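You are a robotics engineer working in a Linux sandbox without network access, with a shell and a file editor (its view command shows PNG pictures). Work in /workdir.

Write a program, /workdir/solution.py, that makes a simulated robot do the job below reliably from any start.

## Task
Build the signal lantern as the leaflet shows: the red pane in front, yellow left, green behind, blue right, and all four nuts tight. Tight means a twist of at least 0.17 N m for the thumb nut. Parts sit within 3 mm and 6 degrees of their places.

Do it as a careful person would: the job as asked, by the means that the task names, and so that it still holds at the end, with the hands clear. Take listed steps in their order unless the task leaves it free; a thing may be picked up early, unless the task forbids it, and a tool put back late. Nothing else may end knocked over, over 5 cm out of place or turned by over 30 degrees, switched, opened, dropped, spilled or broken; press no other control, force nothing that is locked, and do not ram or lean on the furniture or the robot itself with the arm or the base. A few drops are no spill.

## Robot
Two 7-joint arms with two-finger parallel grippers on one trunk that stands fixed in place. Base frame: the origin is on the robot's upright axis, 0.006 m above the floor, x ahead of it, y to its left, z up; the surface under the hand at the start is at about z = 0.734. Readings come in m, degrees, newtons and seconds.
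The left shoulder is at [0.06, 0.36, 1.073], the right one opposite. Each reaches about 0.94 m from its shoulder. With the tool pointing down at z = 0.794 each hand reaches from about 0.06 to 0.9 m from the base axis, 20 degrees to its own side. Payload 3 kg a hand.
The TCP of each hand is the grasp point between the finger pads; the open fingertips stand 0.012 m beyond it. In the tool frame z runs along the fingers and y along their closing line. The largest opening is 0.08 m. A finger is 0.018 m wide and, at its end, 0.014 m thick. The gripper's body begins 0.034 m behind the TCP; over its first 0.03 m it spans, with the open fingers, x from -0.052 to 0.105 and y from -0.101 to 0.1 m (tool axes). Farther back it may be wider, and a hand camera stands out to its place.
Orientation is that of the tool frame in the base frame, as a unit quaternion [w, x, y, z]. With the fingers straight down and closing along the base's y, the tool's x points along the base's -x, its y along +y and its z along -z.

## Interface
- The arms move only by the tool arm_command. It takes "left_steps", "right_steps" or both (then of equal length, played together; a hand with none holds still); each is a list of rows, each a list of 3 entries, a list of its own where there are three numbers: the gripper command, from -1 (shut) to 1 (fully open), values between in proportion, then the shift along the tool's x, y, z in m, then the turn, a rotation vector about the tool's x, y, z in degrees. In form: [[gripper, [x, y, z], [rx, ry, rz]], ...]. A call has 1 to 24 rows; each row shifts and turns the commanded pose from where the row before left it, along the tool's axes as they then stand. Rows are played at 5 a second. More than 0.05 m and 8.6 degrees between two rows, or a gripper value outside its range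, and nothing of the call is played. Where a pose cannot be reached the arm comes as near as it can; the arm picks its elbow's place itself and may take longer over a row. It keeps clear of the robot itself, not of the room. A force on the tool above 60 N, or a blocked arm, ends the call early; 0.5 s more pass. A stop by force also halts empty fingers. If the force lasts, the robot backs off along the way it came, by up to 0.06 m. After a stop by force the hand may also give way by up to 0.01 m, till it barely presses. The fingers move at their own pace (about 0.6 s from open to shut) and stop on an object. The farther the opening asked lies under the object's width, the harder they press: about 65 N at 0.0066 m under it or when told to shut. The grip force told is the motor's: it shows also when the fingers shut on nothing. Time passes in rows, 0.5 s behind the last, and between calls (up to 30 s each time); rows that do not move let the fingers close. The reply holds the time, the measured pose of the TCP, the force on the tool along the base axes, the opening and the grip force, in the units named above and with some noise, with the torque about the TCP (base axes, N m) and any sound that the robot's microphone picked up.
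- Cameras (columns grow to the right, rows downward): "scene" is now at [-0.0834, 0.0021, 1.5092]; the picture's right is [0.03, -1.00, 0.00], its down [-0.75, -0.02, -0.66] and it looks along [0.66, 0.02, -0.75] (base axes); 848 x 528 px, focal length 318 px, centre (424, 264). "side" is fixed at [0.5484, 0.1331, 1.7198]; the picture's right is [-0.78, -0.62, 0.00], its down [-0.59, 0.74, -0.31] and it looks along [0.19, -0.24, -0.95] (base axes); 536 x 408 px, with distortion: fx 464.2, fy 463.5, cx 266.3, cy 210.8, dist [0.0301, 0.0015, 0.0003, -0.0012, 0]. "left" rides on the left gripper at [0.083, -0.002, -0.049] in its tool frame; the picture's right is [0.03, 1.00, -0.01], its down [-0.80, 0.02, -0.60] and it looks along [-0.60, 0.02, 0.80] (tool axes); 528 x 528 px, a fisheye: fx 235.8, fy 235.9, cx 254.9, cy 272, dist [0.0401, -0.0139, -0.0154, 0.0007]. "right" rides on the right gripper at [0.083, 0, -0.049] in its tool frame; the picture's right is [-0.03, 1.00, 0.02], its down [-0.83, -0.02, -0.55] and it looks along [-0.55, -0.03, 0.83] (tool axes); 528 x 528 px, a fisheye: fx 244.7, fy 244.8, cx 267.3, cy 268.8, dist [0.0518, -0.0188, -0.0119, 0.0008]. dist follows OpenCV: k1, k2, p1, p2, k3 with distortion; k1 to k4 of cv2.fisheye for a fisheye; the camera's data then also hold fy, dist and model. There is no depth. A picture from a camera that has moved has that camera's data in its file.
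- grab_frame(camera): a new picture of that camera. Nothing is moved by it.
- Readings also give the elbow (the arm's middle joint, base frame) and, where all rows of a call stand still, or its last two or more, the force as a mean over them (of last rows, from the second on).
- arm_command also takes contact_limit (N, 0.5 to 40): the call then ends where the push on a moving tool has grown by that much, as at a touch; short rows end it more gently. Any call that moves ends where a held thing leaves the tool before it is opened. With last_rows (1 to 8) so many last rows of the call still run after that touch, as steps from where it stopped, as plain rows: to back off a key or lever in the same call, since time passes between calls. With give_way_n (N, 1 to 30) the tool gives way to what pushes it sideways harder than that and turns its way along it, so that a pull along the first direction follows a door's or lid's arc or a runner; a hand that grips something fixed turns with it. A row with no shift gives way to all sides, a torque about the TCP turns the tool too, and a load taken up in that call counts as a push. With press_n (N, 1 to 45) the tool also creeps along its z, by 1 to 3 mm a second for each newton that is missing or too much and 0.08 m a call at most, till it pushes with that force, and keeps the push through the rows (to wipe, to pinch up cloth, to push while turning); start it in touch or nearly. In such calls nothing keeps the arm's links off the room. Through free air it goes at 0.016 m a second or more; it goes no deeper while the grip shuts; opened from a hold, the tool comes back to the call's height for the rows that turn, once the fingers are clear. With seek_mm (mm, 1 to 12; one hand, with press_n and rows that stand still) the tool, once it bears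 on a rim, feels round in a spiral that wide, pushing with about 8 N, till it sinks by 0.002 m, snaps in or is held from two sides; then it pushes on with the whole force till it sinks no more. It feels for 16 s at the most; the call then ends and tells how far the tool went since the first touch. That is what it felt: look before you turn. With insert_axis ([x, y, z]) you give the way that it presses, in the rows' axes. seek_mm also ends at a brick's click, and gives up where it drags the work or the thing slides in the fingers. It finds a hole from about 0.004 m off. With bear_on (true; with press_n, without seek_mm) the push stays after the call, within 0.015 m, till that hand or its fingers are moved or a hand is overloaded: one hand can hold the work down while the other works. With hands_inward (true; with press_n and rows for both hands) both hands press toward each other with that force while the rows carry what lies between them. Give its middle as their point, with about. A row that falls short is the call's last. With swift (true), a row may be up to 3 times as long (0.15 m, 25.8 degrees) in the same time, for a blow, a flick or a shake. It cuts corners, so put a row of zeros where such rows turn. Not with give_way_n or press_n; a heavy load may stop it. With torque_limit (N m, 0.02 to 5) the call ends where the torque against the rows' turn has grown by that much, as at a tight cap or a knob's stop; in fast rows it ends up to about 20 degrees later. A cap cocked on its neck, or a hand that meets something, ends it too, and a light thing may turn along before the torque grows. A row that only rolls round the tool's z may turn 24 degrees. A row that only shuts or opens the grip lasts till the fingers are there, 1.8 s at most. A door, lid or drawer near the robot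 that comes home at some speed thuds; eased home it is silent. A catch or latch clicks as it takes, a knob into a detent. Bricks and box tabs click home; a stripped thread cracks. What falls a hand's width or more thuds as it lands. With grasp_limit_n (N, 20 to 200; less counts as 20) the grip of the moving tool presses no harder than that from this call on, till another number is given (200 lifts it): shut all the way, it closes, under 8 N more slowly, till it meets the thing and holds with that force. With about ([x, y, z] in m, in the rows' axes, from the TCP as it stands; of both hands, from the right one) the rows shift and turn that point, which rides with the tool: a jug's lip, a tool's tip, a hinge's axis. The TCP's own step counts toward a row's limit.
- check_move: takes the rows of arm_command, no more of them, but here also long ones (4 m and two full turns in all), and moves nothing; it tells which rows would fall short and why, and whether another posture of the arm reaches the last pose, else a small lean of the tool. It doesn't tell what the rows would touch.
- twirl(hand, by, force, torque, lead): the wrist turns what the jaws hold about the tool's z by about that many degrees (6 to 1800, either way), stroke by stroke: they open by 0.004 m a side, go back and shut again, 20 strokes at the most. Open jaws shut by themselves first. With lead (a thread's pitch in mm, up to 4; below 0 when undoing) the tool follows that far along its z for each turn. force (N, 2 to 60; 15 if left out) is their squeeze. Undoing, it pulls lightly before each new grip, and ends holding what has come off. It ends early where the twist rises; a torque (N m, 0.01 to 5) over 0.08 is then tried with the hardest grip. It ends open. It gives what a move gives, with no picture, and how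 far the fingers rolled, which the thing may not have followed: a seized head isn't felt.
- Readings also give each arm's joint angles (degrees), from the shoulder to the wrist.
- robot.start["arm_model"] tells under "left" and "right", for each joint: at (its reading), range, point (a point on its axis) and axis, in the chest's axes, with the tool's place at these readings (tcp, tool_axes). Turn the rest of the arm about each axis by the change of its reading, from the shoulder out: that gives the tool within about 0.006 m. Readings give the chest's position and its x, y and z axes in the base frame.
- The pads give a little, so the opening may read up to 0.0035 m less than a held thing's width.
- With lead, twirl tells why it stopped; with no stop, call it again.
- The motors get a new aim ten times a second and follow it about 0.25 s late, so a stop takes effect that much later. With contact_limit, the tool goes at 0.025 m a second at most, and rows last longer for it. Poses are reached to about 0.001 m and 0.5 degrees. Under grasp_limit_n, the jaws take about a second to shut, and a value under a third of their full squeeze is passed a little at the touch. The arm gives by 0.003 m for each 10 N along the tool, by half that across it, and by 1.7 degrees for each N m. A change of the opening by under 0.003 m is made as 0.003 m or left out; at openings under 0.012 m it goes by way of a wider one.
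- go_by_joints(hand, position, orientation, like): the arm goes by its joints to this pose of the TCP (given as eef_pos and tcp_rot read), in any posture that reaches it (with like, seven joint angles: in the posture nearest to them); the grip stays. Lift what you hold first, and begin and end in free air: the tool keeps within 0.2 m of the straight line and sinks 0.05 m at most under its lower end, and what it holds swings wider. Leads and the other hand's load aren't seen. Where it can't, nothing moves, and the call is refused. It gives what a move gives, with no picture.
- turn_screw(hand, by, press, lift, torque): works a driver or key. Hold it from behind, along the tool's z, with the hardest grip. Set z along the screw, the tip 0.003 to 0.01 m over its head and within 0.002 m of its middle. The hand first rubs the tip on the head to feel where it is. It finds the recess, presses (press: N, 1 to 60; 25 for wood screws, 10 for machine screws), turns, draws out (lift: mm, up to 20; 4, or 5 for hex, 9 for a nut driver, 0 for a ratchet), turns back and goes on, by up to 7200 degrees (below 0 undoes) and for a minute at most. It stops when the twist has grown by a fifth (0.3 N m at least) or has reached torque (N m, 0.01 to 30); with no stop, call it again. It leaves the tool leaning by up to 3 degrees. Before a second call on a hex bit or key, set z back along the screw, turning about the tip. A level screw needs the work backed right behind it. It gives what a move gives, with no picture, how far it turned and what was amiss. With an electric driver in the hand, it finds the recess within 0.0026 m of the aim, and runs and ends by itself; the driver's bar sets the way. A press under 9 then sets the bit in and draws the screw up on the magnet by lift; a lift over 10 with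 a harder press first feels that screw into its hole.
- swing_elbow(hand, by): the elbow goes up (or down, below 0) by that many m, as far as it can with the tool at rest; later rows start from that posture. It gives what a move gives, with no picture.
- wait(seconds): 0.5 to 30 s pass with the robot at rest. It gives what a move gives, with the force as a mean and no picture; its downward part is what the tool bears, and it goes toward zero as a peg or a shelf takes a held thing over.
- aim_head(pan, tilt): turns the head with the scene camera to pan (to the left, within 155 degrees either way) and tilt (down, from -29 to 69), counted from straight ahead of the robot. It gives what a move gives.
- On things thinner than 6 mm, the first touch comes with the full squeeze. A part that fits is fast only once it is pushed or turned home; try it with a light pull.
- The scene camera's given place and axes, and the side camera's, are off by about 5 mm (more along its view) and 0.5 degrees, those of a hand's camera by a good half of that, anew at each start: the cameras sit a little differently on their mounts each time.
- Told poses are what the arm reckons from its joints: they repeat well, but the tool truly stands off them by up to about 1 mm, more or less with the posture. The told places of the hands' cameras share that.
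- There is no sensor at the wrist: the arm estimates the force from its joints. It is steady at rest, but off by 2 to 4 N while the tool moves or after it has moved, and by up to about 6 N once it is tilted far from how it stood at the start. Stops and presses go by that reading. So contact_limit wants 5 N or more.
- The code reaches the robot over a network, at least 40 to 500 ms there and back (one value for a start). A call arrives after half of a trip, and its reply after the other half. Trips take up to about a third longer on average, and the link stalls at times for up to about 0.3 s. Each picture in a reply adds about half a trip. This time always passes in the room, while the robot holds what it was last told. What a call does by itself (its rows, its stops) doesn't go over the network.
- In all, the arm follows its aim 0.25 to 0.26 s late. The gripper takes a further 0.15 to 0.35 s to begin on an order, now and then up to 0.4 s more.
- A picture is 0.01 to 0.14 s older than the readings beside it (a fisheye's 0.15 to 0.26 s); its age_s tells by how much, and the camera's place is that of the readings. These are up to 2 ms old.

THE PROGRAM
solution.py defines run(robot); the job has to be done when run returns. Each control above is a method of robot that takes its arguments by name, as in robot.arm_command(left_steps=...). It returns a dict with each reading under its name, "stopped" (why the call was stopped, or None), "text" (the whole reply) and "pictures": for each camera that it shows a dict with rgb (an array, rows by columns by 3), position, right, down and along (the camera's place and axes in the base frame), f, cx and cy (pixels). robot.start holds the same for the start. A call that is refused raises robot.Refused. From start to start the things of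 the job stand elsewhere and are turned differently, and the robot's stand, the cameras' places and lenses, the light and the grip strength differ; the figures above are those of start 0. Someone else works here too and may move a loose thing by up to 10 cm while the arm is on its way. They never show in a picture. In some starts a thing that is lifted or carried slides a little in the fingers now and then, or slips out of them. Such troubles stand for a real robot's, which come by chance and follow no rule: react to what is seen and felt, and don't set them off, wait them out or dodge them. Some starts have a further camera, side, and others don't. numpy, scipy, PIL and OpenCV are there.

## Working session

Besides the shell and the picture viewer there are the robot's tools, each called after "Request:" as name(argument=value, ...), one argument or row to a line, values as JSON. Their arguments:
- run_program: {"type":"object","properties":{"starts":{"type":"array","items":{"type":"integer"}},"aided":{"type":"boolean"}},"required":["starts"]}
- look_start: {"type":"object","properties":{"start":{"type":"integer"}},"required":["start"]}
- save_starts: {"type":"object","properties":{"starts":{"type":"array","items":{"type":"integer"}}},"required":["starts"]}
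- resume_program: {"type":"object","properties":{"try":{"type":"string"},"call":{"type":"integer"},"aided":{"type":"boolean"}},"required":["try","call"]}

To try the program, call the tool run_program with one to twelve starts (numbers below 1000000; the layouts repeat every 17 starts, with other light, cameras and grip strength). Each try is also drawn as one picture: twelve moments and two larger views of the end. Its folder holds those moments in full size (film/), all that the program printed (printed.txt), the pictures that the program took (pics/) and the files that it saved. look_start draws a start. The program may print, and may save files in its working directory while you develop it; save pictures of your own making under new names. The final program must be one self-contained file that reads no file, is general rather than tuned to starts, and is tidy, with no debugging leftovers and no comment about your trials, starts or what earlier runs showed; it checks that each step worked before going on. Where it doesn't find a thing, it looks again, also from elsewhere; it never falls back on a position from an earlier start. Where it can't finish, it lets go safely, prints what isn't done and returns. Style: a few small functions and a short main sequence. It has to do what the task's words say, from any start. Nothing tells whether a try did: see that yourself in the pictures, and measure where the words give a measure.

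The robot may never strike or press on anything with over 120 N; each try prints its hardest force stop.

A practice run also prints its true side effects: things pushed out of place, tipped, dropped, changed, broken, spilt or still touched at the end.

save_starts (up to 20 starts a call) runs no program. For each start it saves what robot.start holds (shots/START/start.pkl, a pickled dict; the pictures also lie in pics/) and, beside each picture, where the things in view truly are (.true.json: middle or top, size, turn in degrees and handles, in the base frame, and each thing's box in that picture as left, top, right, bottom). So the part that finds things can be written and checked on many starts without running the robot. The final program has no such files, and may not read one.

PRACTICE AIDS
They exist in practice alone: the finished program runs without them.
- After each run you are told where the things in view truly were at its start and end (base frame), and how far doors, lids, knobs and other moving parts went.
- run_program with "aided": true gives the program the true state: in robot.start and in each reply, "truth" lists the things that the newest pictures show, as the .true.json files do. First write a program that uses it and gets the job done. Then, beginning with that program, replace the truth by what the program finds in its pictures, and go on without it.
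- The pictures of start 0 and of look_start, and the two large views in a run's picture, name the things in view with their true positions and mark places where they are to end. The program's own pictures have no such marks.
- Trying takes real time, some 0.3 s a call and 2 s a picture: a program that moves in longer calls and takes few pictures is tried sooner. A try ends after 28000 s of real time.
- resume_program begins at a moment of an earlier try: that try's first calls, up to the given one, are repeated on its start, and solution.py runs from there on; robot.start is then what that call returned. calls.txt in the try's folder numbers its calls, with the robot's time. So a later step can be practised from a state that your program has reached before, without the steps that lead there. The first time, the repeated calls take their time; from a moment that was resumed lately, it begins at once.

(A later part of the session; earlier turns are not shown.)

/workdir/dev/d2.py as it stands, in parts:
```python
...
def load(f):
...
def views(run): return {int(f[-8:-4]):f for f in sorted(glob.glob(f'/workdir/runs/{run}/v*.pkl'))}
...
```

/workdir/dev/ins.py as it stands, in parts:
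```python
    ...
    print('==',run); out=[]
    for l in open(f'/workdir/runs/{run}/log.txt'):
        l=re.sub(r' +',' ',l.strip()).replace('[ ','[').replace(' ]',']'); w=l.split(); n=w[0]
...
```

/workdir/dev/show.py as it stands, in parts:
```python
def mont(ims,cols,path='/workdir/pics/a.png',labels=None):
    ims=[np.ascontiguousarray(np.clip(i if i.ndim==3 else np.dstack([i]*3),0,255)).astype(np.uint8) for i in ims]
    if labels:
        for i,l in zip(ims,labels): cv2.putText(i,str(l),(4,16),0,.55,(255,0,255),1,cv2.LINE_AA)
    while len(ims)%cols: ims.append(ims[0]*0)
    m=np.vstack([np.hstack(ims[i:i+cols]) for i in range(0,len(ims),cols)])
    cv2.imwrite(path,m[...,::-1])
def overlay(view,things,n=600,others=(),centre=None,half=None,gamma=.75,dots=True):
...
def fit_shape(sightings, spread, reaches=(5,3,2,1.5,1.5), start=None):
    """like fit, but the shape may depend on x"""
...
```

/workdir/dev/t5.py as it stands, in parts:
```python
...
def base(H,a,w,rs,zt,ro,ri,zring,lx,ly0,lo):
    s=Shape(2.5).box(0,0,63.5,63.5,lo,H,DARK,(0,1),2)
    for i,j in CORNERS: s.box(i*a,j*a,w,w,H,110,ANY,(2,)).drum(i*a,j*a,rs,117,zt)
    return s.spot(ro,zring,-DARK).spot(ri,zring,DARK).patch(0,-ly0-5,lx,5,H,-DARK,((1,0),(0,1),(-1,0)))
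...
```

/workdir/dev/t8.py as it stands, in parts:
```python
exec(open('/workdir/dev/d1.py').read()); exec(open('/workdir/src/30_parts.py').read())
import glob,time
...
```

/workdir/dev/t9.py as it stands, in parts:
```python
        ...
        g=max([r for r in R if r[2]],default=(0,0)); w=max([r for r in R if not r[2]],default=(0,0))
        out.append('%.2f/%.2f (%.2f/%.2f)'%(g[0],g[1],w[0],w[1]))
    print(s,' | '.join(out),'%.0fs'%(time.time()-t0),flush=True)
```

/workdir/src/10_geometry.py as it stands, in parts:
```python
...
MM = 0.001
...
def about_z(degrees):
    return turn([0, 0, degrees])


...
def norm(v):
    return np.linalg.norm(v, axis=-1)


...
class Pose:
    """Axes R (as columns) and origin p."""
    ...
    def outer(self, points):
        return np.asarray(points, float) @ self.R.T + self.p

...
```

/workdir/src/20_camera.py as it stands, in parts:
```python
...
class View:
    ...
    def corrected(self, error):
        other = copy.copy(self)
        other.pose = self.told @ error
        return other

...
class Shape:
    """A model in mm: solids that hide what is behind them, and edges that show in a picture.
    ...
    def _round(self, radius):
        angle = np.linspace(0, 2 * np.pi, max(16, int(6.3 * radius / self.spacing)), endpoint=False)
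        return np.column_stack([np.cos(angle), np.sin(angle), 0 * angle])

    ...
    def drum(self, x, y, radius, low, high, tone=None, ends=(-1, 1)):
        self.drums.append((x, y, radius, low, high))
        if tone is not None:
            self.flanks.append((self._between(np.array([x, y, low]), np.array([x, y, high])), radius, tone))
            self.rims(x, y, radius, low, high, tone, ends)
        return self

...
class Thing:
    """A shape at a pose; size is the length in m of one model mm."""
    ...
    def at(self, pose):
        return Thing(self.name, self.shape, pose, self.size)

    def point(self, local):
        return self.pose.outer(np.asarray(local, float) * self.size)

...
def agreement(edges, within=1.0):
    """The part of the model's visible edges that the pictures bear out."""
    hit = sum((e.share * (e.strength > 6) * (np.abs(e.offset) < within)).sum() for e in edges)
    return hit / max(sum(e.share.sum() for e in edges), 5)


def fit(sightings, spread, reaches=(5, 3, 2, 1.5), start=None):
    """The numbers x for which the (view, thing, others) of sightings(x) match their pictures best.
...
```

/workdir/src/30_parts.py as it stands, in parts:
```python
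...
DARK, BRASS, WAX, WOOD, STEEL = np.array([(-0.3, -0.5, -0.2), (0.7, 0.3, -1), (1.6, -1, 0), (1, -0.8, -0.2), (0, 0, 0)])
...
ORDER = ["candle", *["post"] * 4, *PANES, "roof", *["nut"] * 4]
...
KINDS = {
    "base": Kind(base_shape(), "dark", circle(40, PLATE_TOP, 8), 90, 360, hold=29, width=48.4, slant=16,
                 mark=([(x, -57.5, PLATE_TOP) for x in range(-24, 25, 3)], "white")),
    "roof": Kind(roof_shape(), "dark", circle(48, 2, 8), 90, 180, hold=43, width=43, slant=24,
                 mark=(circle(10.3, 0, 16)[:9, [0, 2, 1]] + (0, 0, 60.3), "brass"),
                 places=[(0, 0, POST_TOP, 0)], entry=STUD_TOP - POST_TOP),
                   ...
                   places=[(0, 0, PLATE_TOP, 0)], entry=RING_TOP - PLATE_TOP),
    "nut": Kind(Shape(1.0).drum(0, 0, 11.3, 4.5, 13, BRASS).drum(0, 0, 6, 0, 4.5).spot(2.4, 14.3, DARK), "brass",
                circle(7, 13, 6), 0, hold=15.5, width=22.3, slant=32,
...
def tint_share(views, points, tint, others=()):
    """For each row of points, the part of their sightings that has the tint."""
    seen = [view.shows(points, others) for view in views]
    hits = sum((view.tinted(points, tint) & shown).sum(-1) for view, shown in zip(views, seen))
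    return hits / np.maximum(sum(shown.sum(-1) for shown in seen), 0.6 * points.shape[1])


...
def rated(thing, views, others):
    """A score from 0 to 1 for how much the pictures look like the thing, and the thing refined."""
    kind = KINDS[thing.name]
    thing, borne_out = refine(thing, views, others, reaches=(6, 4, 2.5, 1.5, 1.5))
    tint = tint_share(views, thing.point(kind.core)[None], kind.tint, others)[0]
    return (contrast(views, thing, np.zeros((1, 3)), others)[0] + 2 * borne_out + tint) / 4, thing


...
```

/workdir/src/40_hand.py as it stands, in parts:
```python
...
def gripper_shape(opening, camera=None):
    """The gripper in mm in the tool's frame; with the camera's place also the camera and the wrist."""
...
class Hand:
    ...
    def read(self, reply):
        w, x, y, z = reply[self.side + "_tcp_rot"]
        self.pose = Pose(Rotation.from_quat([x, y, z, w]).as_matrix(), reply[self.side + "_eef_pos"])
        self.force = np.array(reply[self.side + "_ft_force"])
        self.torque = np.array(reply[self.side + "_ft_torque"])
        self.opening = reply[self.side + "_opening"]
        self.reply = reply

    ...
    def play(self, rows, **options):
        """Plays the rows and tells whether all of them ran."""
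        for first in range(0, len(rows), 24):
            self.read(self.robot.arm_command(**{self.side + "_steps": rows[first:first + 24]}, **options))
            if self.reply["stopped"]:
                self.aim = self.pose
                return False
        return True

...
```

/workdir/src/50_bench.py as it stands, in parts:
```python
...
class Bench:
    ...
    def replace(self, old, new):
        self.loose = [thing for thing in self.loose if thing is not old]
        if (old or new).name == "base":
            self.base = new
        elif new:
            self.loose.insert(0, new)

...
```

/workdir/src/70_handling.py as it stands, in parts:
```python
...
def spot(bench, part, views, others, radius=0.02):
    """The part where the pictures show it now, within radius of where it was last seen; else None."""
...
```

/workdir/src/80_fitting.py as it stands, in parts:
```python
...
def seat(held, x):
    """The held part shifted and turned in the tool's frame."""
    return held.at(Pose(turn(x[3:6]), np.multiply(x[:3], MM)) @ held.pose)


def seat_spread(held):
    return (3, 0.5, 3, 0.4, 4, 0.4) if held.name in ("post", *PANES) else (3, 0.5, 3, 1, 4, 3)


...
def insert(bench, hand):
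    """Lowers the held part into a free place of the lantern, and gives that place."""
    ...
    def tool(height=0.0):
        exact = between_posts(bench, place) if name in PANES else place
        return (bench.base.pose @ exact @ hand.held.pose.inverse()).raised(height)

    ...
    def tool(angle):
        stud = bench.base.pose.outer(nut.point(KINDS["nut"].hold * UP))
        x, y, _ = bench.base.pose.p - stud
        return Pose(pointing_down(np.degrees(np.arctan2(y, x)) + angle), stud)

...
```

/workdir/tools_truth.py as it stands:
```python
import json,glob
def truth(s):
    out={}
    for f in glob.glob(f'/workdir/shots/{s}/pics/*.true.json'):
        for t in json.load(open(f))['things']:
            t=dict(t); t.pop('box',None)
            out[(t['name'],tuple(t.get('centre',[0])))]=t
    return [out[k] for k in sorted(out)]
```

```bash
cd /workdir && grep -E "\] (slide|spot nut)" runs/016_start0/log.txt | awk -F'[][]' '$2>371{printf "%s ", $2}'; echo; grep -E "\] (slide|spot nut)" runs/016_start5/log.txt | awk -F'[][]' '$2>371{printf "%s ", $2}'; echo; grep -E "\] (slide|spot nut)" runs/016_start13/log.txt | awk -F'[][]' '$2>371{printf "%s ", $2}'; cat > dev/t13.py <<'EOF'
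exec(open('/workdir/dev/d2.py').read())
ims=[];lab=[]
for run in ('016_start0','016_start13'):
    F=views(run); ks=[k for k in F if k>371]
    V={k:load(F[k]) for k in ks[:4]}
    first=min(k for k in V if V[k].held)
    pre=max(k for k in V if k<first)
    v=V[pre]; t=min([t for t in v.loose if t.name=='nut'],key=lambda t:norm(t.pose.p-v.tool.p))
    ims.append(overlay(v,[t],480,dots=False)); 
    ims.append(overlay(V[first],[V[first].held],480,dots=False))
    ims.append(overlay(V[first+1],[V[first].held],480,dots=False,half=30))
mont(ims,3)
EOF
python3 dev/t13.py
```

```text
373 385 388 397 403 548 564 567 578 715 729 732 874 886 889 893 898 909 915 926 944 947 958 963 971 977 
376 390 393 403 408 419 425 436 616 628 631 799 811 814 823 828 834 840 844 1026 1037 1052 1067 1082 1097 
377 387 390 573 588 591 600 606 729 744 747 855 870 873 878 883 894 Traceback (most recent call last):
  File "/workdir/dev/t13.py", line 11, in <module>
    ims.append(overlay(V[first+1],[V[first].held],480,dots=False,half=30))
                       ~^^^^^^^^^
KeyError: 387
```

```bash
cd /workdir && sed -i 's/ks\[:4\]/ks[:6]/' dev/t13.py && python3 dev/t13.py && echo ok
```

```text
ok
```

View /workdir/pics/a.png

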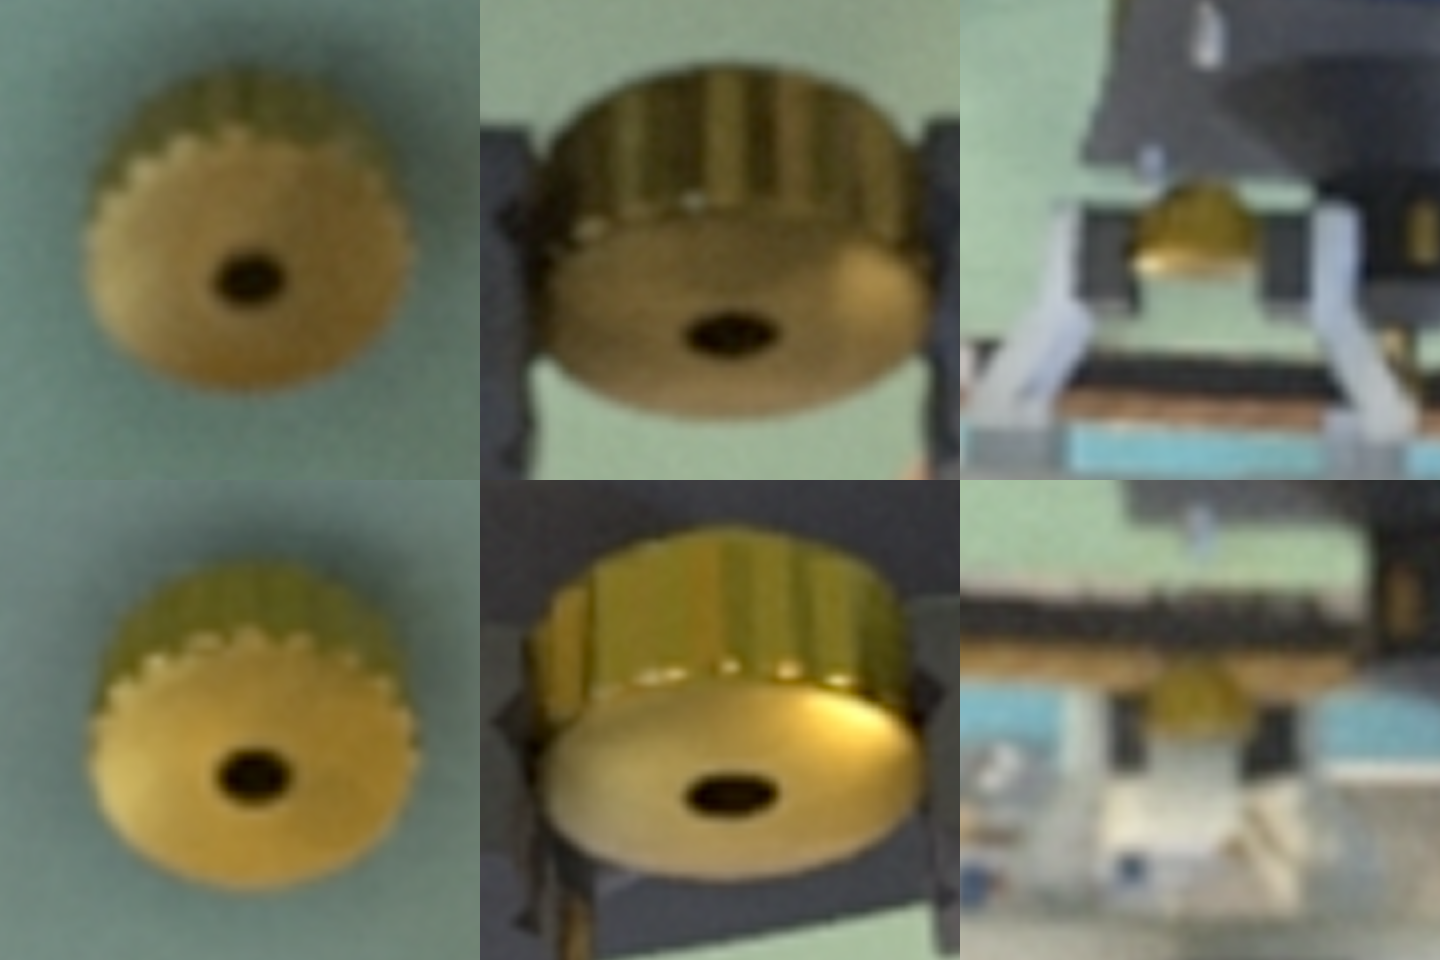

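```bash
cd /workdir && cat > dev/grasps.py <<'EOF'
def grasps(runs,name):
    """(pre-grasp view, own view, watcher view, held prior in tool frame) for every grasp"""
    out=[]
    for run in runs:
        F=views(run); ks=sorted(F); R={}
        for k in ks:
            r=pickle.load(open(F[k],'rb')); R[k]=(r['side'],[h['held'] and h['held'][0] for h in r.get('hands',[])])
        for a,b in zip(ks,ks[1:]):
            if name in R[b][1] and not any(R[a][1]) and b+1 in F and R[a][0]==R[b][0]:
                pre,own,w=load(F[a]),load(F[b]),load(F[b+1])
                w.screens.append(Thing('hand',gripper_shape(own.rec['opening']/MM,np.array([83,0,-49.])),own.tool))
                prior=Pose(*own.rec['held'][1])
                t=min([t for t in pre.loose if t.name==name],key=lambda t:norm(t.pose.p-pre.tool.p))
                seen=rated(t,[pre],[o for o in pre.things if o is not t])[1]
                out.append(dict(run=run,call=b,pre=pre,own=own,w=w,prior=prior,seen=seen,size=own.rec['size']))
    return out
EOF
cat > dev/t14.py <<'EOF'
exec(open('/workdir/dev/d2.py').read()); exec(open('/workdir/dev/grasps.py').read())
G=grasps(['016_start0','016_start1','016_start5','016_start13'],'nut')
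def shape(p):
    s=Shape(1.0); s._round=lambda r:Shape._round(s,11.3 if r>5 else 4); s._between=lambda a,b:a+np.outer(np.arange(1,8)/8,b-a)
    return s.drum(0,0,11.3+p[0],4.5+p[1],13+p[2],BRASS).drum(0,0,6,0,4.5+p[1]).spot(2.4+p[3],14.3+p[4],DARK)
X=[]
for g in G:
    def S(x):
        sh=shape(x[3:8]); d=Pose(None,x[:3]*MM)
        return [(g['pre'],Thing('nut',sh,g['seen'].pose@d,g['size']),()),(g['own'],Thing('nut',sh,g['own'].tool@Pose(None,(0,x[8]*MM,0))@g['prior']@d,g['size']),())]
    x,e=fit_shape(S,[1,1,.01,1,1,1,1,1,1],(4,2.5,1.5,1.5)); X.append(x)
    x[:3]=g['prior'].R@x[:3]
    print(g['run'],g['call'],x,[round(agreement([k]),2) for k in e])
print(np.median(X,0))
EOF
python3 dev/t14.py; python3 - <<'EOF'
import sys; sys.path.insert(0,'/workdir')
from tools_truth import truth
for s in (0,1,5,13):
    T=truth(s); print(s,[(t['name'][-6:],t['size']) for t in T if 'base' in t['name'] or 'candle' in t['name']],[t['size'] for t in T if 'nut' in t['name']][0])
EOF
```

```text
016_start0 384 [ 0.45 -0.04 -0.   -0.25 -0.32  1.08  0.27  0.37  0.06] [np.float64(0.87), np.float64(1.0)]
016_start0 563 [ 0.33  0.02 -0.   -0.19 -0.35  0.86  0.3   0.23 -0.69] [np.float64(0.95), np.float64(1.0)]
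016_start0 728 [ 0.22  0.18 -0.   -0.27 -0.73  0.79  0.29  0.07 -0.13] [np.float64(0.96), np.float64(0.97)]
016_start0 885 [ 0.11 -0.09 -0.   -0.45 -0.7   1.08  0.28  0.23 -0.69] [np.float64(0.94), np.float64(0.93)]
016_start1 418 [ 0.57 -0.02 -0.   -0.35  0.04  1.36  0.33  0.69  0.23] [np.float64(0.97), np.float64(0.92)]
016_start1 556 [-0.13  0.02 -0.   -0.03 -1.19  0.13  0.35 -0.47  0.44] [np.float64(0.91), np.float64(0.99)]
016_start1 698 [-0.04 -0.01 -0.   -0.26 -0.5   0.88  0.36  0.21 -0.54] [np.float64(0.93), np.float64(0.93)]
016_start1 831 [ 0.47 -0.17  0.   -0.09 -0.17  0.87  0.35  0.37 -0.35] [np.float64(0.96), np.float64(0.8)]
016_start5 389 [ 0.79  0.13  0.    0.16 -0.85 -0.13  0.32 -0.65  0.2 ] [np.float64(0.36), np.float64(1.0)]
016_start5 627 [-0.06  0.17  0.    0.11 -1.56 -0.19  0.37 -0.76 -1.02] [np.float64(0.92), np.float64(1.0)]
016_start5 810 [ 0.13  0.06 -0.   -0.32 -0.38  0.72  0.28  0.45  0.05] [np.float64(0.95), np.float64(0.84)]
016_start5 1036 [ 0.96  0.32 -0.13 -0.06  0.26  1.37  0.35  0.7  -0.21] [np.float64(0.91), np.float64(0.89)]
016_start13 386 [-0.22  0.11  0.    0.01 -1.57 -0.55  0.32 -1.16  0.35] [np.float64(0.89), np.float64(0.98)]
016_start13 587 [-0.3   0.22 -0.   -0.09 -1.25 -0.96  0.21 -1.42  0.68] [np.float64(0.78), np.float64(0.75)]
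016_start13 743 [ 0.02 -0.05 -0.   -0.09 -0.41  0.2   0.17 -0.19 -0.41] [np.float64(0.94), np.float64(0.29)]
016_start13 869 [-0.13  0.03  0.06  0.03 -0.11  0.13  0.11 -0.41 -0.02] [np.float64(0.89), np.float64(0.14)]
[ 0.12  0.03 -0.   -0.09 -0.46  0.76  0.31  0.14 -0.07]
0 [('n base', [0.123, 0.123, 0.124]), ('candle', [0.037, 0.037, 0.051])] [0.022, 0.021, 0.014]
1 [('n base', [0.124, 0.124, 0.125]), ('candle', [0.037, 0.037, 0.052])] [0.022, 0.021, 0.014]
5 [('n base', [0.126, 0.126, 0.127]), ('candle', [0.038, 0.038, 0.053])] [0.023, 0.022, 0.014]
13 [('n base', [0.136, 0.136, 0.137]), ('candle', [0.041, 0.041, 0.057])] [0.025, 0.023, 0.015]
```

```bash
cd /workdir && python3 - <<'EOF'
def sub(f,a,b):
    s=open(f).read(); assert a in s,(f,a); open(f,'w').write(s.replace(a,b))
sub('src/30_parts.py','drum(0, 0, 11.3, 4.5, 13, BRASS).drum(0, 0, 6, 0, 4.5).spot(2.4, 14.3, DARK)','drum(0, 0, 11.2, 3.9, 13.6, BRASS).drum(0, 0, 6, 0, 3.9).spot(2.7, 14.3, DARK)')
EOF
cat > dev/t15.py <<'EOF'
exec(open('/workdir/dev/d2.py').read()); exec(open('/workdir/dev/grasps.py').read())
name=sys.argv[1]
G=grasps(['016_start0','016_start1','016_start5','016_start13'],name); ims=[]
for g in G:
    H=g['seen'].at(g['prior']); own=g['own']
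    def S(x):
        d=Pose(None,x[:3]*MM)
        return [(g['pre'],H.at(g['seen'].pose@d),()),(own,H.at(own.tool@Pose(None,(0,x[3]*MM,0))@g['prior']@d),())]
    x,e=fit(S,[2,2,2,1],(4,2.5,1.5,1.5)); x[:3]=g['prior'].R@x[:3]
    out=[]
    for V in ([own],[own,g['w']]):
        y,e2=fit(lambda y:[(v,H.at(own.tool@seat(H,y).pose),()) for v in V],seat_spread(H),(6,4,2.5,1.5))
        out+=[np.r_[((seat(H,y).pose.p-H.pose.p)/MM)[[0,2]],y[4]],'%.2f'%agreement(e2)]
    print(g['run'][4:],g['call'],x[[0,2]],'%.2f %.2f'%tuple(agreement([k]) for k in e),*out)
    ims+=[overlay(g['pre'],[S(x)[0][1]],360),overlay(own,[S(x)[1][1]],360),overlay(g['w'],[S(x)[1][1]],360)]
mont([ims[3*i+j] for j in range(3) for i in range(len(G)-4,len(G))],4)
EOF
python3 dev/t15.py nut; cp pics/a.png pics/b.png; python3 dev/t15.py candle
```

```text
start0 384 [ 0.2  -0.24] 0.84 1.00 [-0.11 -0.1  -0.71] 1.00 [-0.12 -0.1  -0.7 ] 0.95
start0 563 [ 0.06 -0.09] 0.97 1.00 [-0.44  0.16 -0.65] 1.00 [-0.54  0.22 -0.72] 0.92
start0 728 [0.   0.05] 0.95 0.95 [ 0.05 -0.01 -0.47] 0.97 [-0.16  0.1  -0.66] 0.88
start0 885 [ 0.16 -0.29] 0.97 0.92 [-0.21 -0.15 -0.86] 0.93 [-0.48  0.01 -1.08] 0.82
start1 418 [ 0.44 -0.66] 0.97 0.93 [-0.28 -0.25 -0.43] 0.93 [-0.22 -0.28 -0.34] 0.85
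start1 556 [-0.27  0.55] 0.90 0.98 [ 0.5   0.07 -0.42] 0.98 [ 0.43  0.11 -0.45] 0.93
start1 698 [ 0.24 -0.35] 0.91 0.94 [-0.67  0.1  -0.58] 0.90 [-0.85  0.19 -0.69] 0.86
start1 831 [ 0.22 -0.25] 0.94 0.79 [-0.59 -0.11 -2.1 ] 0.90 [-0.62 -0.08 -2.07] 0.82
start5 389 [-0.85  1.51] 0.91 0.91 [ 0.08  1.   -0.78] 1.00 [-0.36  1.25 -1.06] 0.91
start5 627 [-0.61  1.  ] 0.85 0.64 [ 1.33 -0.06 -0.21] 1.00 [ 1.28 -0.03 -0.25] 0.93
start5 810 [ 0.09 -0.4 ] 0.85 0.82 [-0.05 -0.32 -0.01] 0.82 [-0.53 -0.05 -0.28] 0.77
start5 1036 [ 0.57 -0.77] 0.89 0.88 [-0.2  -0.33 -1.05] 0.89 [-0.2  -0.33 -1.05] 0.76
start13 386 [-1.46  1.86] 0.86 0.87 [-0.46  1.35 -0.65] 1.00 [-0.34  1.29 -0.57] 0.91
start13 587 [-2.1   2.57] 0.88 0.82 [-1.    2.02  0.66] 0.83 [-0.25  1.63  0.94] 0.81
start13 743 [-0.66  0.87] 0.86 0.36 [-0.06  1.59 -2.08] 0.49 [-0.3   1.73 -2.48] 0.51
start13 869 [-2.17  3.13] 0.82 0.32 [ 1.63  1.57 -0.07] 0.50 [2.07 1.27 0.36] 0.47
start0 62 [ 0.98 -1.06] 0.87 0.82 [ 1.13 -1.29  0.2 ] 0.82 [ 1.09 -1.21  0.35] 0.87
start1 58 [ 0.04 -0.82] 0.74 0.76 [ 0.17 -1.03  0.56] 0.74 [ 0.07 -0.85  0.68] 0.72
start5 65 [-0.3   0.43] 0.97 0.95 [-0.38  0.46 -0.62] 0.95 [-0.18  0.47  0.58] 0.87
start13 58 [-1.55  1.28] 0.74 0.93 [-1.45  1.09 -0.11] 0.84 [-1.05  0.42 -0.99] 0.70
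```

View /workdir/pics/b.png

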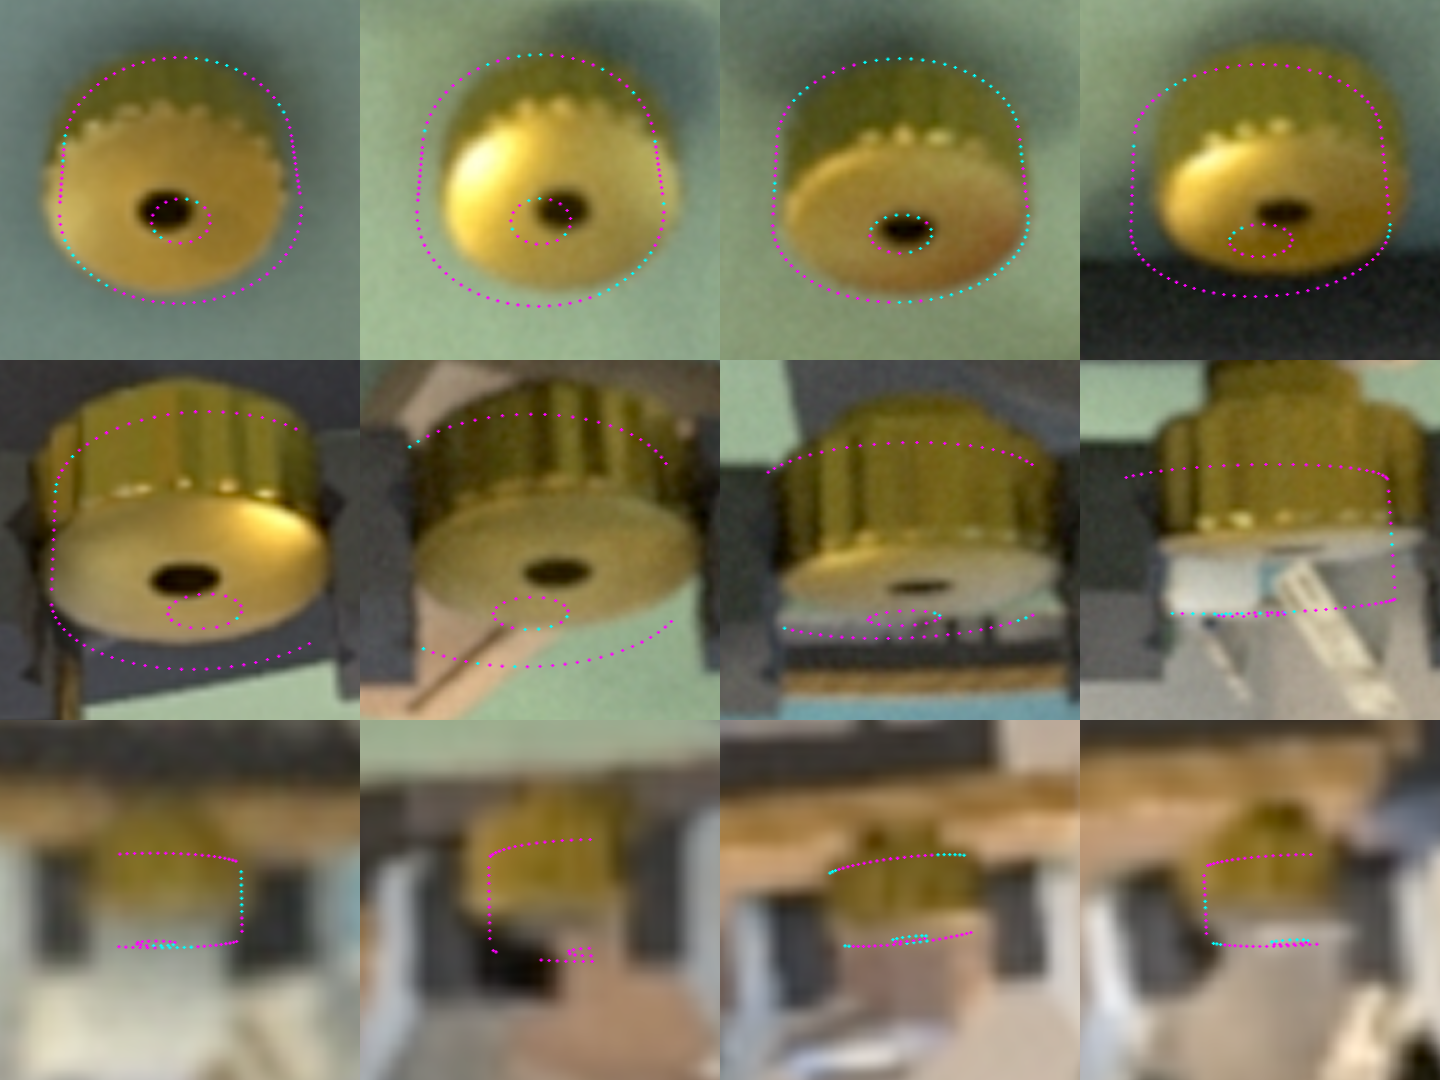

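View /workdir/pics/a.png

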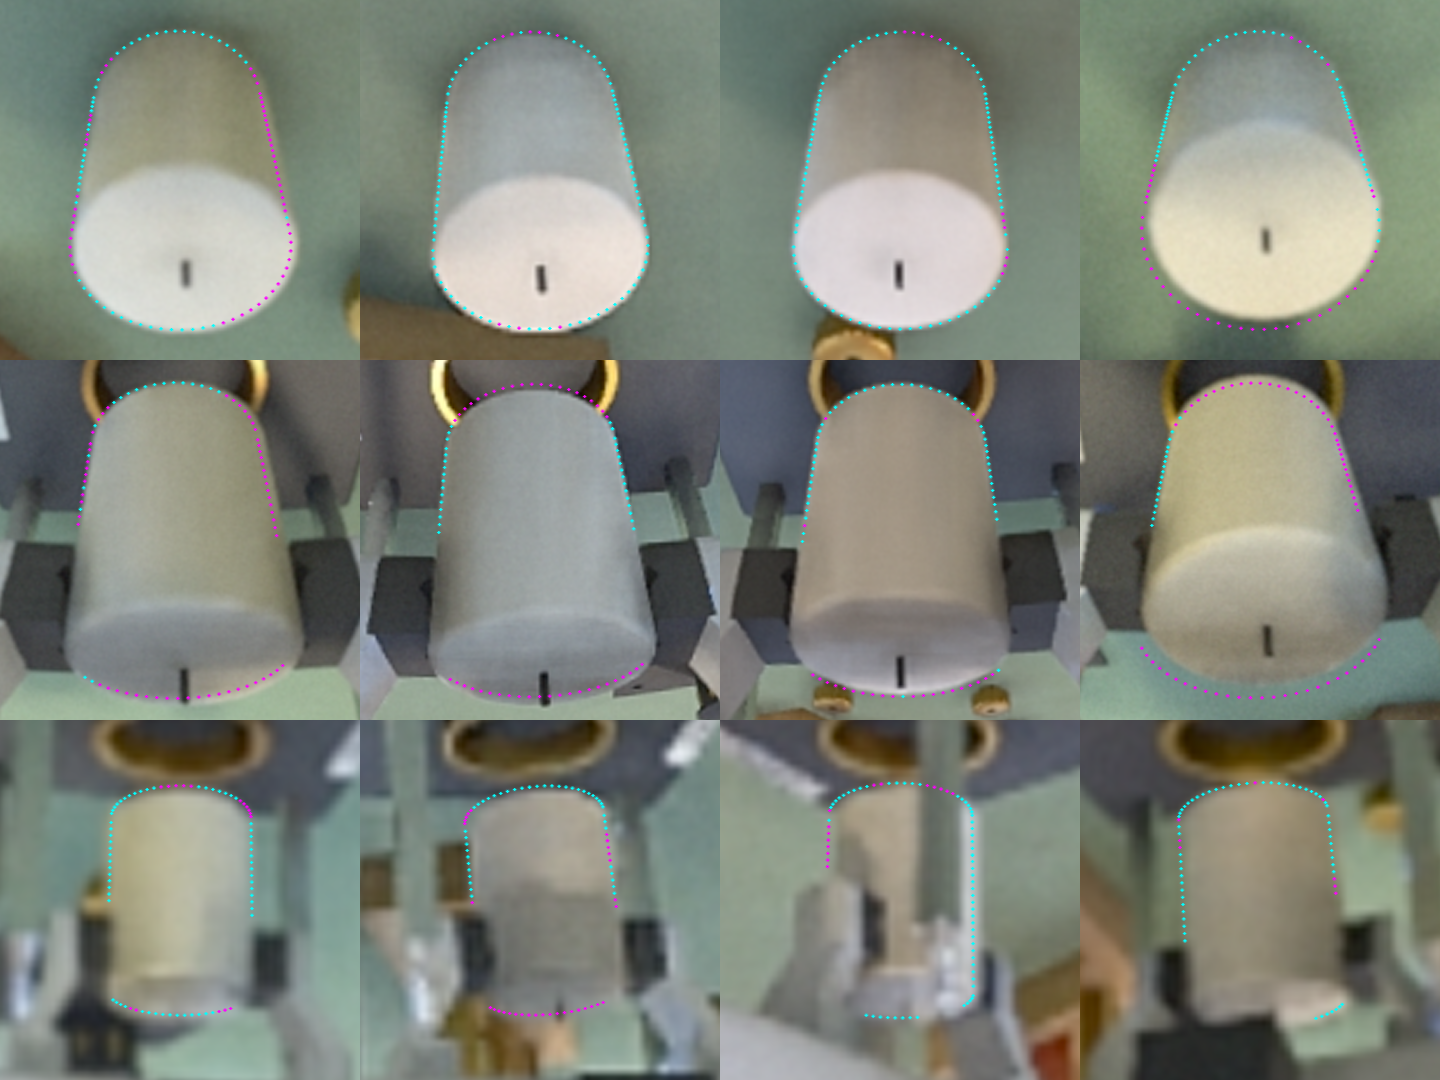

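```bash
cd /workdir && grep -h calib runs/016*/log.txt | sed -E 's/ +/ /g' | cut -c1-400; awk -F'[][]' '$2>=50 && $2<=107' runs/016_start1/log.txt | sed -E 's/ +/ /g; s/arm_command//; s/stopped in row//' | cut -c1-190 | grep -v "home?" | head -32
```

```text
[27] calib [-6.602 5.835 10.988 -0.322 -0.03 -0.422 -1.704 -0.413 0.084 0.116 0.353 -1.651 1.237 3.029 0.01 -0.053 -0.104] [714.761 -34.504 735.082] 123.2469 [0.89 0.9 0.9 0.9 0.91 0.87 0.89 0.86 0.86 0.85] 0.9588 vs truth [-0.2 0.5 1.2] yaw 87.0/87.0 tilt 0.0/0
[27] calib [-6.457 2.697 10.17 0.023 -0.028 -4.685 -1.593 -1.146 0.504 0.281 0.072 -1.23 2.737 0.559 -0.084 -0.004 0.118] [649.348 -43.326 744.698] 123.4031 [0.81 0.89 0.88 0.93 0.86 0.8 0.85 0.88 0.86 0.68] 1.0 vs truth [-0.7 -0.3 -0.1] yaw -119.8/-120.0 tilt 0.0/0
[27] calib [ 10.281 -16.118 -16.541 -0.217 0.062 2.069 0.513 0.211 -0.44 -0.713 0.133 0.183 0.094 -0.087 -0.072 -0.393 0.117] [ 771.616 -117.678 739.639] 134.8435 [0.86 0.77 0.77 0.47 0.81 0.83 0.85 0.85 0.86 0.86] 0.8882 vs truth [-1.4 0.3 1.6] yaw -86.4/-86.0 tilt 0.0/0
[27] calib [ 3.637 5.596 -1.28 -0.406 -0.007 1.93 2.886 5.572 -0.008 -0.052 0.331 3.517 2.436 -5.915 0.085 0.19 -0.178] [ 521.059 -169.187 739.028] 126.1069 [0.88 0.88 0.82 0.86 0.87 0.84 0.92 0.85 0.79 0.8 ] 0.9085 vs truth [ 0.1 -0.2 0.6] yaw -41.0/-41.0 tilt 0.0/0
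[53] .  left {'contact_limit': 8} p [776.6 101.7 786.8] F [0.4 0.4 0.7] T [-0.13 -0.08 0.17] w 0.0536 0.1 
[54] .  left {'grasp_limit_n': 40} p [776.6 101.5 786.9] F [0.3 0.6 0.8] T [-0.14 -0.06 0.15] w 0.0367 38.9 
[56] .  left {'contact_limit': 35} p [777. 102.2 814.7] F [ 0.1 -2. -1.4] T [ 0.15 -0.02 0.01] w 0.0367 38.4 
[59] slide 0.7188 0.7188 [-0.433 -0.007 -0.85 ] [ 0.254 0.684 -0.01 ]
[59] sight [ 0.16 0.04 -0.41 0.08 0.26 -0.02 -0.26 0.12 0.06 0.11 0.62 0.17 0.29] 0.92 [0.71 0.69 0.93 0.89]
[59] base vs truth [-0.6 0.4 -0.1] yaw -119.8/-120.0 tilt 0.0/0 | held vs truth [-0.4 -0.5 1.1] yaw 44.9/-93.0 tilt 0.9/0
[62] slide 0.7447 0.7447 [0.016 0.048 0.354] [-0.158 -0.459 0.006]
[62] sight [ 0.28 0.02 -0.14 -0.01 -0.32 -0. -0.06 -0.29 0.29 -0.04 0.54 0.09 0.2 ] 0.9 [0.71 0.85 0.92 0.87]
[62] base vs truth [-0.7 0.1 0.2] yaw -119.8/-120.0 tilt 0.0/0 | held vs truth [-0.4 -0.6 1.3] yaw 45.2/-93.0 tilt 0.8/1
[68] .  left {'contact_limit': 7} p [620.1 -40.9 809.9] F [0.1 0. 4.6] T [0.15 0.03 0.18] w 0.0367 38.2 
[69] .  left {'contact_limit': 10} p [620.3 -41.4 808.9] F [1.6 0.8 6.7] T [-0.01 -0.01 0.19] w 0.0367 39.0 
[70] .  left {'contact_limit': 7} p [619.8 -41.1 805.3] F [-0.5 2.9 12.1] T [0.01 0.09 0.27] w 0.0367 38.8 
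[72] slide 0.5247 0.5296 [-1.341 0.172 0.148] [-0.225 2.508 -0.371]
[72] sight [ 0.67 -0.02 -0.22 0.06 0. -0.01 -0.02 -0.18 0.15 0.01 0.63 0.06 0.29] 0.87 [0.44 0.71 0.9 0.82]
[72] base vs truth [-0.7 -0.1 0.4] yaw -119.8/-120.0 tilt 0.0/0 | held vs truth [-0.2 -0. 0.9] yaw 45.6/-93.0 tilt 2.5/0
[73] .  left {'contact_limit': 25} p [619.4 -41.9 817.5] F [-1.3 -0.6 -1.3] T [ 0.02 -0.14 -0.05] w 0.0367 38.6 
[76] slide 0.7645 0.7645 [-0.217 -0.27 0.077] [ 0.464 -1.545 -0.03 ]
[76] sight [ 0.57 -0.07 -0.27 -0.08 -0.7 0.05 -0.18 0.07 -0.23 -0.06 0.45 0.21 0.37] 0.9 [0.75 0.84 0.93 0.85]
[76] base vs truth [-0.9 -0. 0.2] yaw -119.9/-120.0 tilt 0.0/0 | held vs truth [-0.3 0.2 1.2] yaw 44.9/-93.0 tilt 2.1/3
[84] .  left {'contact_limit': 7} p [619.9 -41.2 809.7] F [-2.3 -0.4 5.3] T [ 0.23 -0.1 0.28] w 0.0367 38.5 
[85] .  left {'contact_limit': 10} p [620.1 -41.4 808.1] F [-2.7 1.3 9.5] T [ 0.1 -0.04 0.33] w 0.0367 38.5 
[86] .  left {'contact_limit': 7} p [620.2 -41.3 803.8] F [-3.1 2.6 13.8] T [0.12 0.08 0.26] w 0.0367 39.2 
[88] slide 0.4944 0.5436 [2.199 0.029 0.141] [-0.112 -2.266 0.034]
[88] sight [-0.32 0.03 0.15 -0.11 -0.36 -0. 0.24 -0.06 0.06 0.07 0.76 0.05 0.32] 0.87 [0.49 0.67 0.9 0.81]
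[88] base vs truth [-0.6 -0.1 0.2] yaw -119.8/-120.0 tilt 0.0/0 | held vs truth [-0.6 0.7 1.3] yaw 45.0/-93.0 tilt 2.3/1
[89] .  left {'press_n': 8, 'seek_mm': 2} p [617.8 -39.7 802.8] F [-2. -0.9 7.4] T [ 0.29 0. -0.08] w 0.0367 38.6 the left tool went since the first touch: [-0.0023, 0.0015, -0.0009]
[90] .  left {'contact_limit': 7} p [617.8 -39.7 802.8] F [-0.1 -1.8 -0.1] T [ 0.22 -0.11 0.08] w 0.0367 38.3  5 (left hand): TOUCH
[91] .  left {'contact_limit': 25} p [617.2 -38.6 817.4] F [ 0.5 0.3 -0.2] T [-0.04 0.02 0.03] w 0.0367 38.3 
[94] slide 0.7561 0.7561 [-0.766 0.169 0.179] [-0.315 0.766 0.079]
[94] sight [-0.08 0.04 -0.1 -0. 0.31 0.02 -0.34 0.45 -0.06 -0.06 0.66 0.03 0.1 ] 0.9 [0.73 0.85 0.93 0.86]
[94] base vs truth [-1. -0.6 0.2] yaw -119.9/-120.0 tilt 0.0/0 | held vs truth [-0.9 -0.5 1.2] yaw 45.4/-93.0 tilt 0.8/2
[99] .  left {'contact_limit': 7} p [619.2 -41.5 809.8] F [ 1.1 -0.9 0.2] T [0.01 0.09 0.26] w 0.0367 39.5  8 (left hand): TOUCH
```

```bash
cd /workdir && grep -B3 -h "out of reach" runs/016*/log.txt | sed -E 's/ +/ /g' | cut -c1-170; grep -h "\] sight" runs/016*/log.txt | sed -E 's/.*\] ([0-9.]+) \[.*/\1/' | sort -n | head -14 | tr '\n' ' '; cat > dev/t16.py <<'EOF'
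exec(open('/workdir/dev/d2.py').read())
import re
for run in sys.argv[1:]:
    F=views(run); out=[]
    for l in open(f'runs/{run}/log.txt'):
        if 'fitted?' not in l: continue
        k=int(l[1:l.index(']')]); V=[load(F[k-1]),load(F[k])]
        for a,b in (V,V[::-1]): a.screens.append(Thing('hand',gripper_shape(b.rec['opening']/MM,np.array([83,0,-49.])),b.tool))
        nk=[j for j in F if j>k]
        if not nk: continue
        n=load(F[nk[0]]); r=n.rec
        if len(n.fitted)>=14: continue
        name=ORDER[len(n.fitted)]; sc=[]
        for *p,yaw in KINDS[name].places:
            t=Thing(name,KINDS[name].shape,n.base.pose@Pose(about_z(yaw),np.array(p)*r['size']),r['size'])
            if any(f.name==name and norm(f.pose.p-t.pose.p)<.02 for f in n.fitted): continue
            s,seen=rated(t,V,n.things); sc.append('%.2f/%.2f'%(s,tint_share(V,t.point(KINDS[name].core)[None],KINDS[name].tint,n.things)[0]))
        out.append(name+' '+' '.join(sc))
    print(run,'; '.join(out))
EOF
echo; python3 dev/t16.py 016_start0 016_start1 016_start5 016_start13; python3 - <<'EOF'
exec(open('/workdir/dev/d2.py').read())
F=views('016_start13'); ks=sorted(F); print(ks[:14]); n=load(F[ks[12]]); ims=[]
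for k in ks[8:11]:
    v=load(F[k]); v=v.corrected(Pose(*n.rec['hands'][v.rec['side']=='right']['error'])); ims.append(overlay(v,[n.base],500))
mont(ims,3)
EOF
```

```text
[26] . arm_command left {} p [732.7 -69.3 999.3] F [-1. 1.5 -2.3] T [ 0.02 -0.09 -0.03] w 0.08 0.0 left hand out of reach, approached as far as the arm can: row 7 (row 7:
0.1 0.16 0.16 0.17 0.17 0.47 0.5 0.51 0.53 0.59 0.61 0.64 0.65 0.67 
016_start0 post 0.07/0.00 0.08/0.00 0.14/0.00 0.04/0.00; post 0.05/0.00 0.11/0.00 0.10/0.00; post 0.13/0.00 0.06/0.00; post 0.10/0.00; yellow 0.04/0.00; green 0.15/0.00; red 0.15/0.00; blue -0.01/0.00; roof 0.24/0.00; nut 0.10/0.00 0.04/0.00 0.05/0.00 0.08/0.00; nut 0.04/0.00 0.10/0.00 0.08/0.00; nut 0.04/0.00 0.08/0.00; nut 0.07/0.00
016_start1 post 0.15/0.25 0.07/0.00 0.09/0.00 0.07/0.00; post 0.18/0.00 0.17/0.00 0.12/0.00; post 0.15/0.00 0.13/0.00; post 0.10/0.00; yellow 0.06/0.17; green 0.07/0.00; red 0.17/0.00; blue 0.06/0.00; roof 0.08/0.00; nut 0.03/0.00 0.07/0.00 0.06/0.00 0.05/0.00; nut 0.04/0.00 0.11/0.00 0.07/0.00; nut 0.07/0.00 0.05/0.00; nut 0.06/0.00
016_start5 post 0.16/0.00 0.08/0.00 0.07/0.00 0.11/0.00; post 0.14/0.00 0.06/0.00 0.11/0.00; post 0.12/0.00 0.06/0.00; post 0.14/0.00; yellow 0.03/0.00; green 0.04/0.00; red 0.02/0.00; blue 0.05/0.00; roof 0.13/0.13; nut 0.09/0.00 0.01/0.00 0.03/0.00 0.03/0.00; nut 0.13/0.00 0.04/0.00 0.09/0.00; nut 0.03/0.00 0.06/0.00; nut 0.15/0.00
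016_start13 post 0.23/0.50 0.12/0.17 0.15/0.00 0.12/0.00; post 0.27/0.40 0.11/0.25 0.15/0.08; post 0.08/0.31 0.25/0.08; post 0.11/0.00; yellow 0.07/0.17; green 0.00/0.00; red 0.03/0.00; blue 0.01/0.00; roof 0.19/0.25; nut 0.03/0.00 0.05/0.08 0.05/0.00 0.06/0.00; nut 0.05/0.00 0.02/0.00 0.01/0.00; nut 0.01/0.00 0.04/0.00; nut 0.05/0.00
[3, 5, 8, 10, 12, 14, 16, 18, 21, 23, 25, 27, 30, 46]
```

View /workdir/pics/a.png

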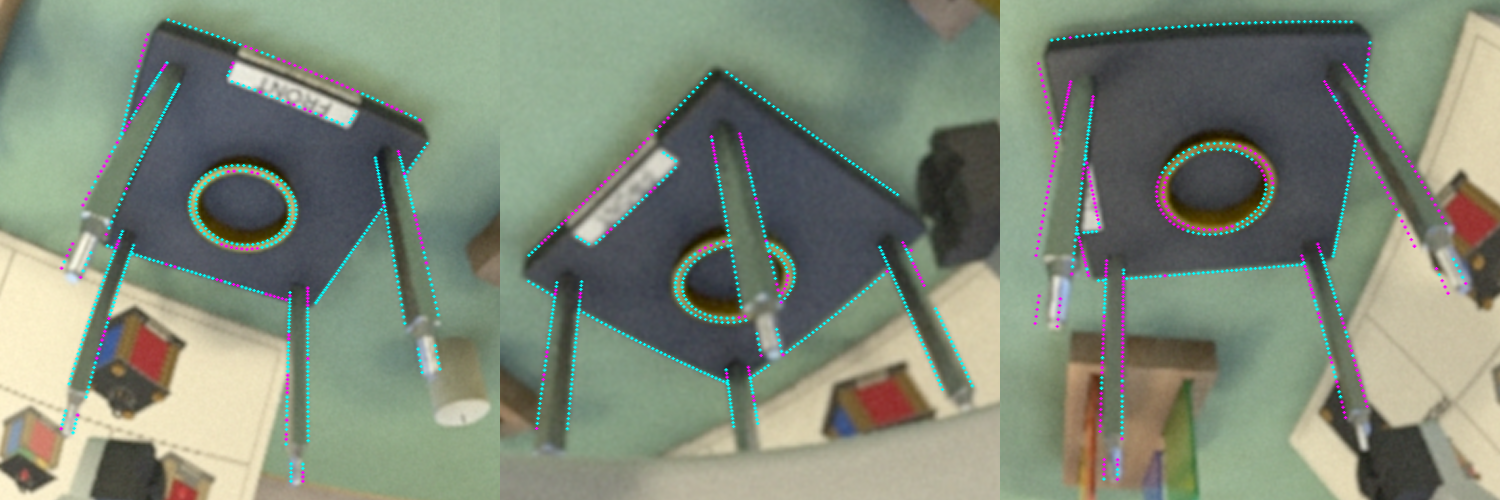

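```bash
cd /workdir && grep -E -A1 "\] sight.*\] 0\.(4|5|6[0-1])[0-9]? \[" runs/016*/log.txt | sed -E 's/ +/ /g; s/runs.016_//; s/.log.txt//' | cut -c1-220
```

```text
start0:[343] sight [ 0. 0. 0. 0. 0. 0. 0.69 -0.15 0.18 0.02 0.01 -0.6 0.48] 0.61 [0.56 0.63 0.79 0.56 0.77 0.2 0.53 0.66 0.69 0.52]
start0-[343] base vs truth [ 0.4 -0.6 0.5] yaw 87.3/87.0 tilt 0.0/0 | held None
--
start0:[371] sight [ 0. 0. 0. 0. 0. 0. -0.1 0.36 -0.04 -0.05 -0.25 -0.15 0.28] 0.47 [0.49 0.93 0.34 0.42 0.28 0.05 0.02 0.66 0. 0.51]
start0-[371] base vs truth [-0.1 0.2 0.5] yaw 87.2/87.0 tilt 0.0/0 | held None
--
start0:[944] sight [ 0.01 0.04 -0. -0.06 -0.03 -0.04 6.14 4.53 0.57 -1.5 -1.29 -0.8 -0.7 ] 0.59 [0.99 0.4 0.88 0.92 0. 0.87 0. 0.37 0. 0. 0. 0. 0.45 0.84]
start0-[944] base vs truth [-2.1 0. 0.3] yaw 78.9/78.0 tilt 0.0/0 | held vs truth [-0.9 0.1 1.5] yaw 5.3/-76.0 tilt 0.3/3
--
start1:[404] sight [ 0. 0. 0. 0. 0. 0. -0.1 0.28 -0.09 -0.04 -0.31 -0.19 0.51] 0.51 [0.5 0.8 0.39 0.03 0.26 0.45 0. 0.74 0.02 0.89]
start1-[404] base vs truth [-0.5 0.1 -0.4] yaw -119.8/-120.0 tilt 0.0/0 | held None
--
start13:[374] sight [ 0. 0. 0. 0. 0. 0. -0.14 0.43 -0.04 -0.14 0.01 0.07 0.44] 0.5 [0.53 0.88 0.38 0. 0.41 0.03 0.02 0.68 0. 0.57]
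start13-[374] base vs truth [-1.5 1.6 1.1] yaw -86.6/-87.0 tilt 0.0/0 | held None
--
start5:[373] sight [ 0. 0. 0. 0. 0. 0. -0.22 -0. 0.18 0.01 -0.99 0.3 -0.46] 0.53 [0.52 0.84 0.37 0.03 0.02 0.67 0.01 0.79 0.41 0.49]
start5-[373] base vs truth [0.4 0.2 0.2] yaw -41.7/-42.0 tilt 0.0/0 | held None
```

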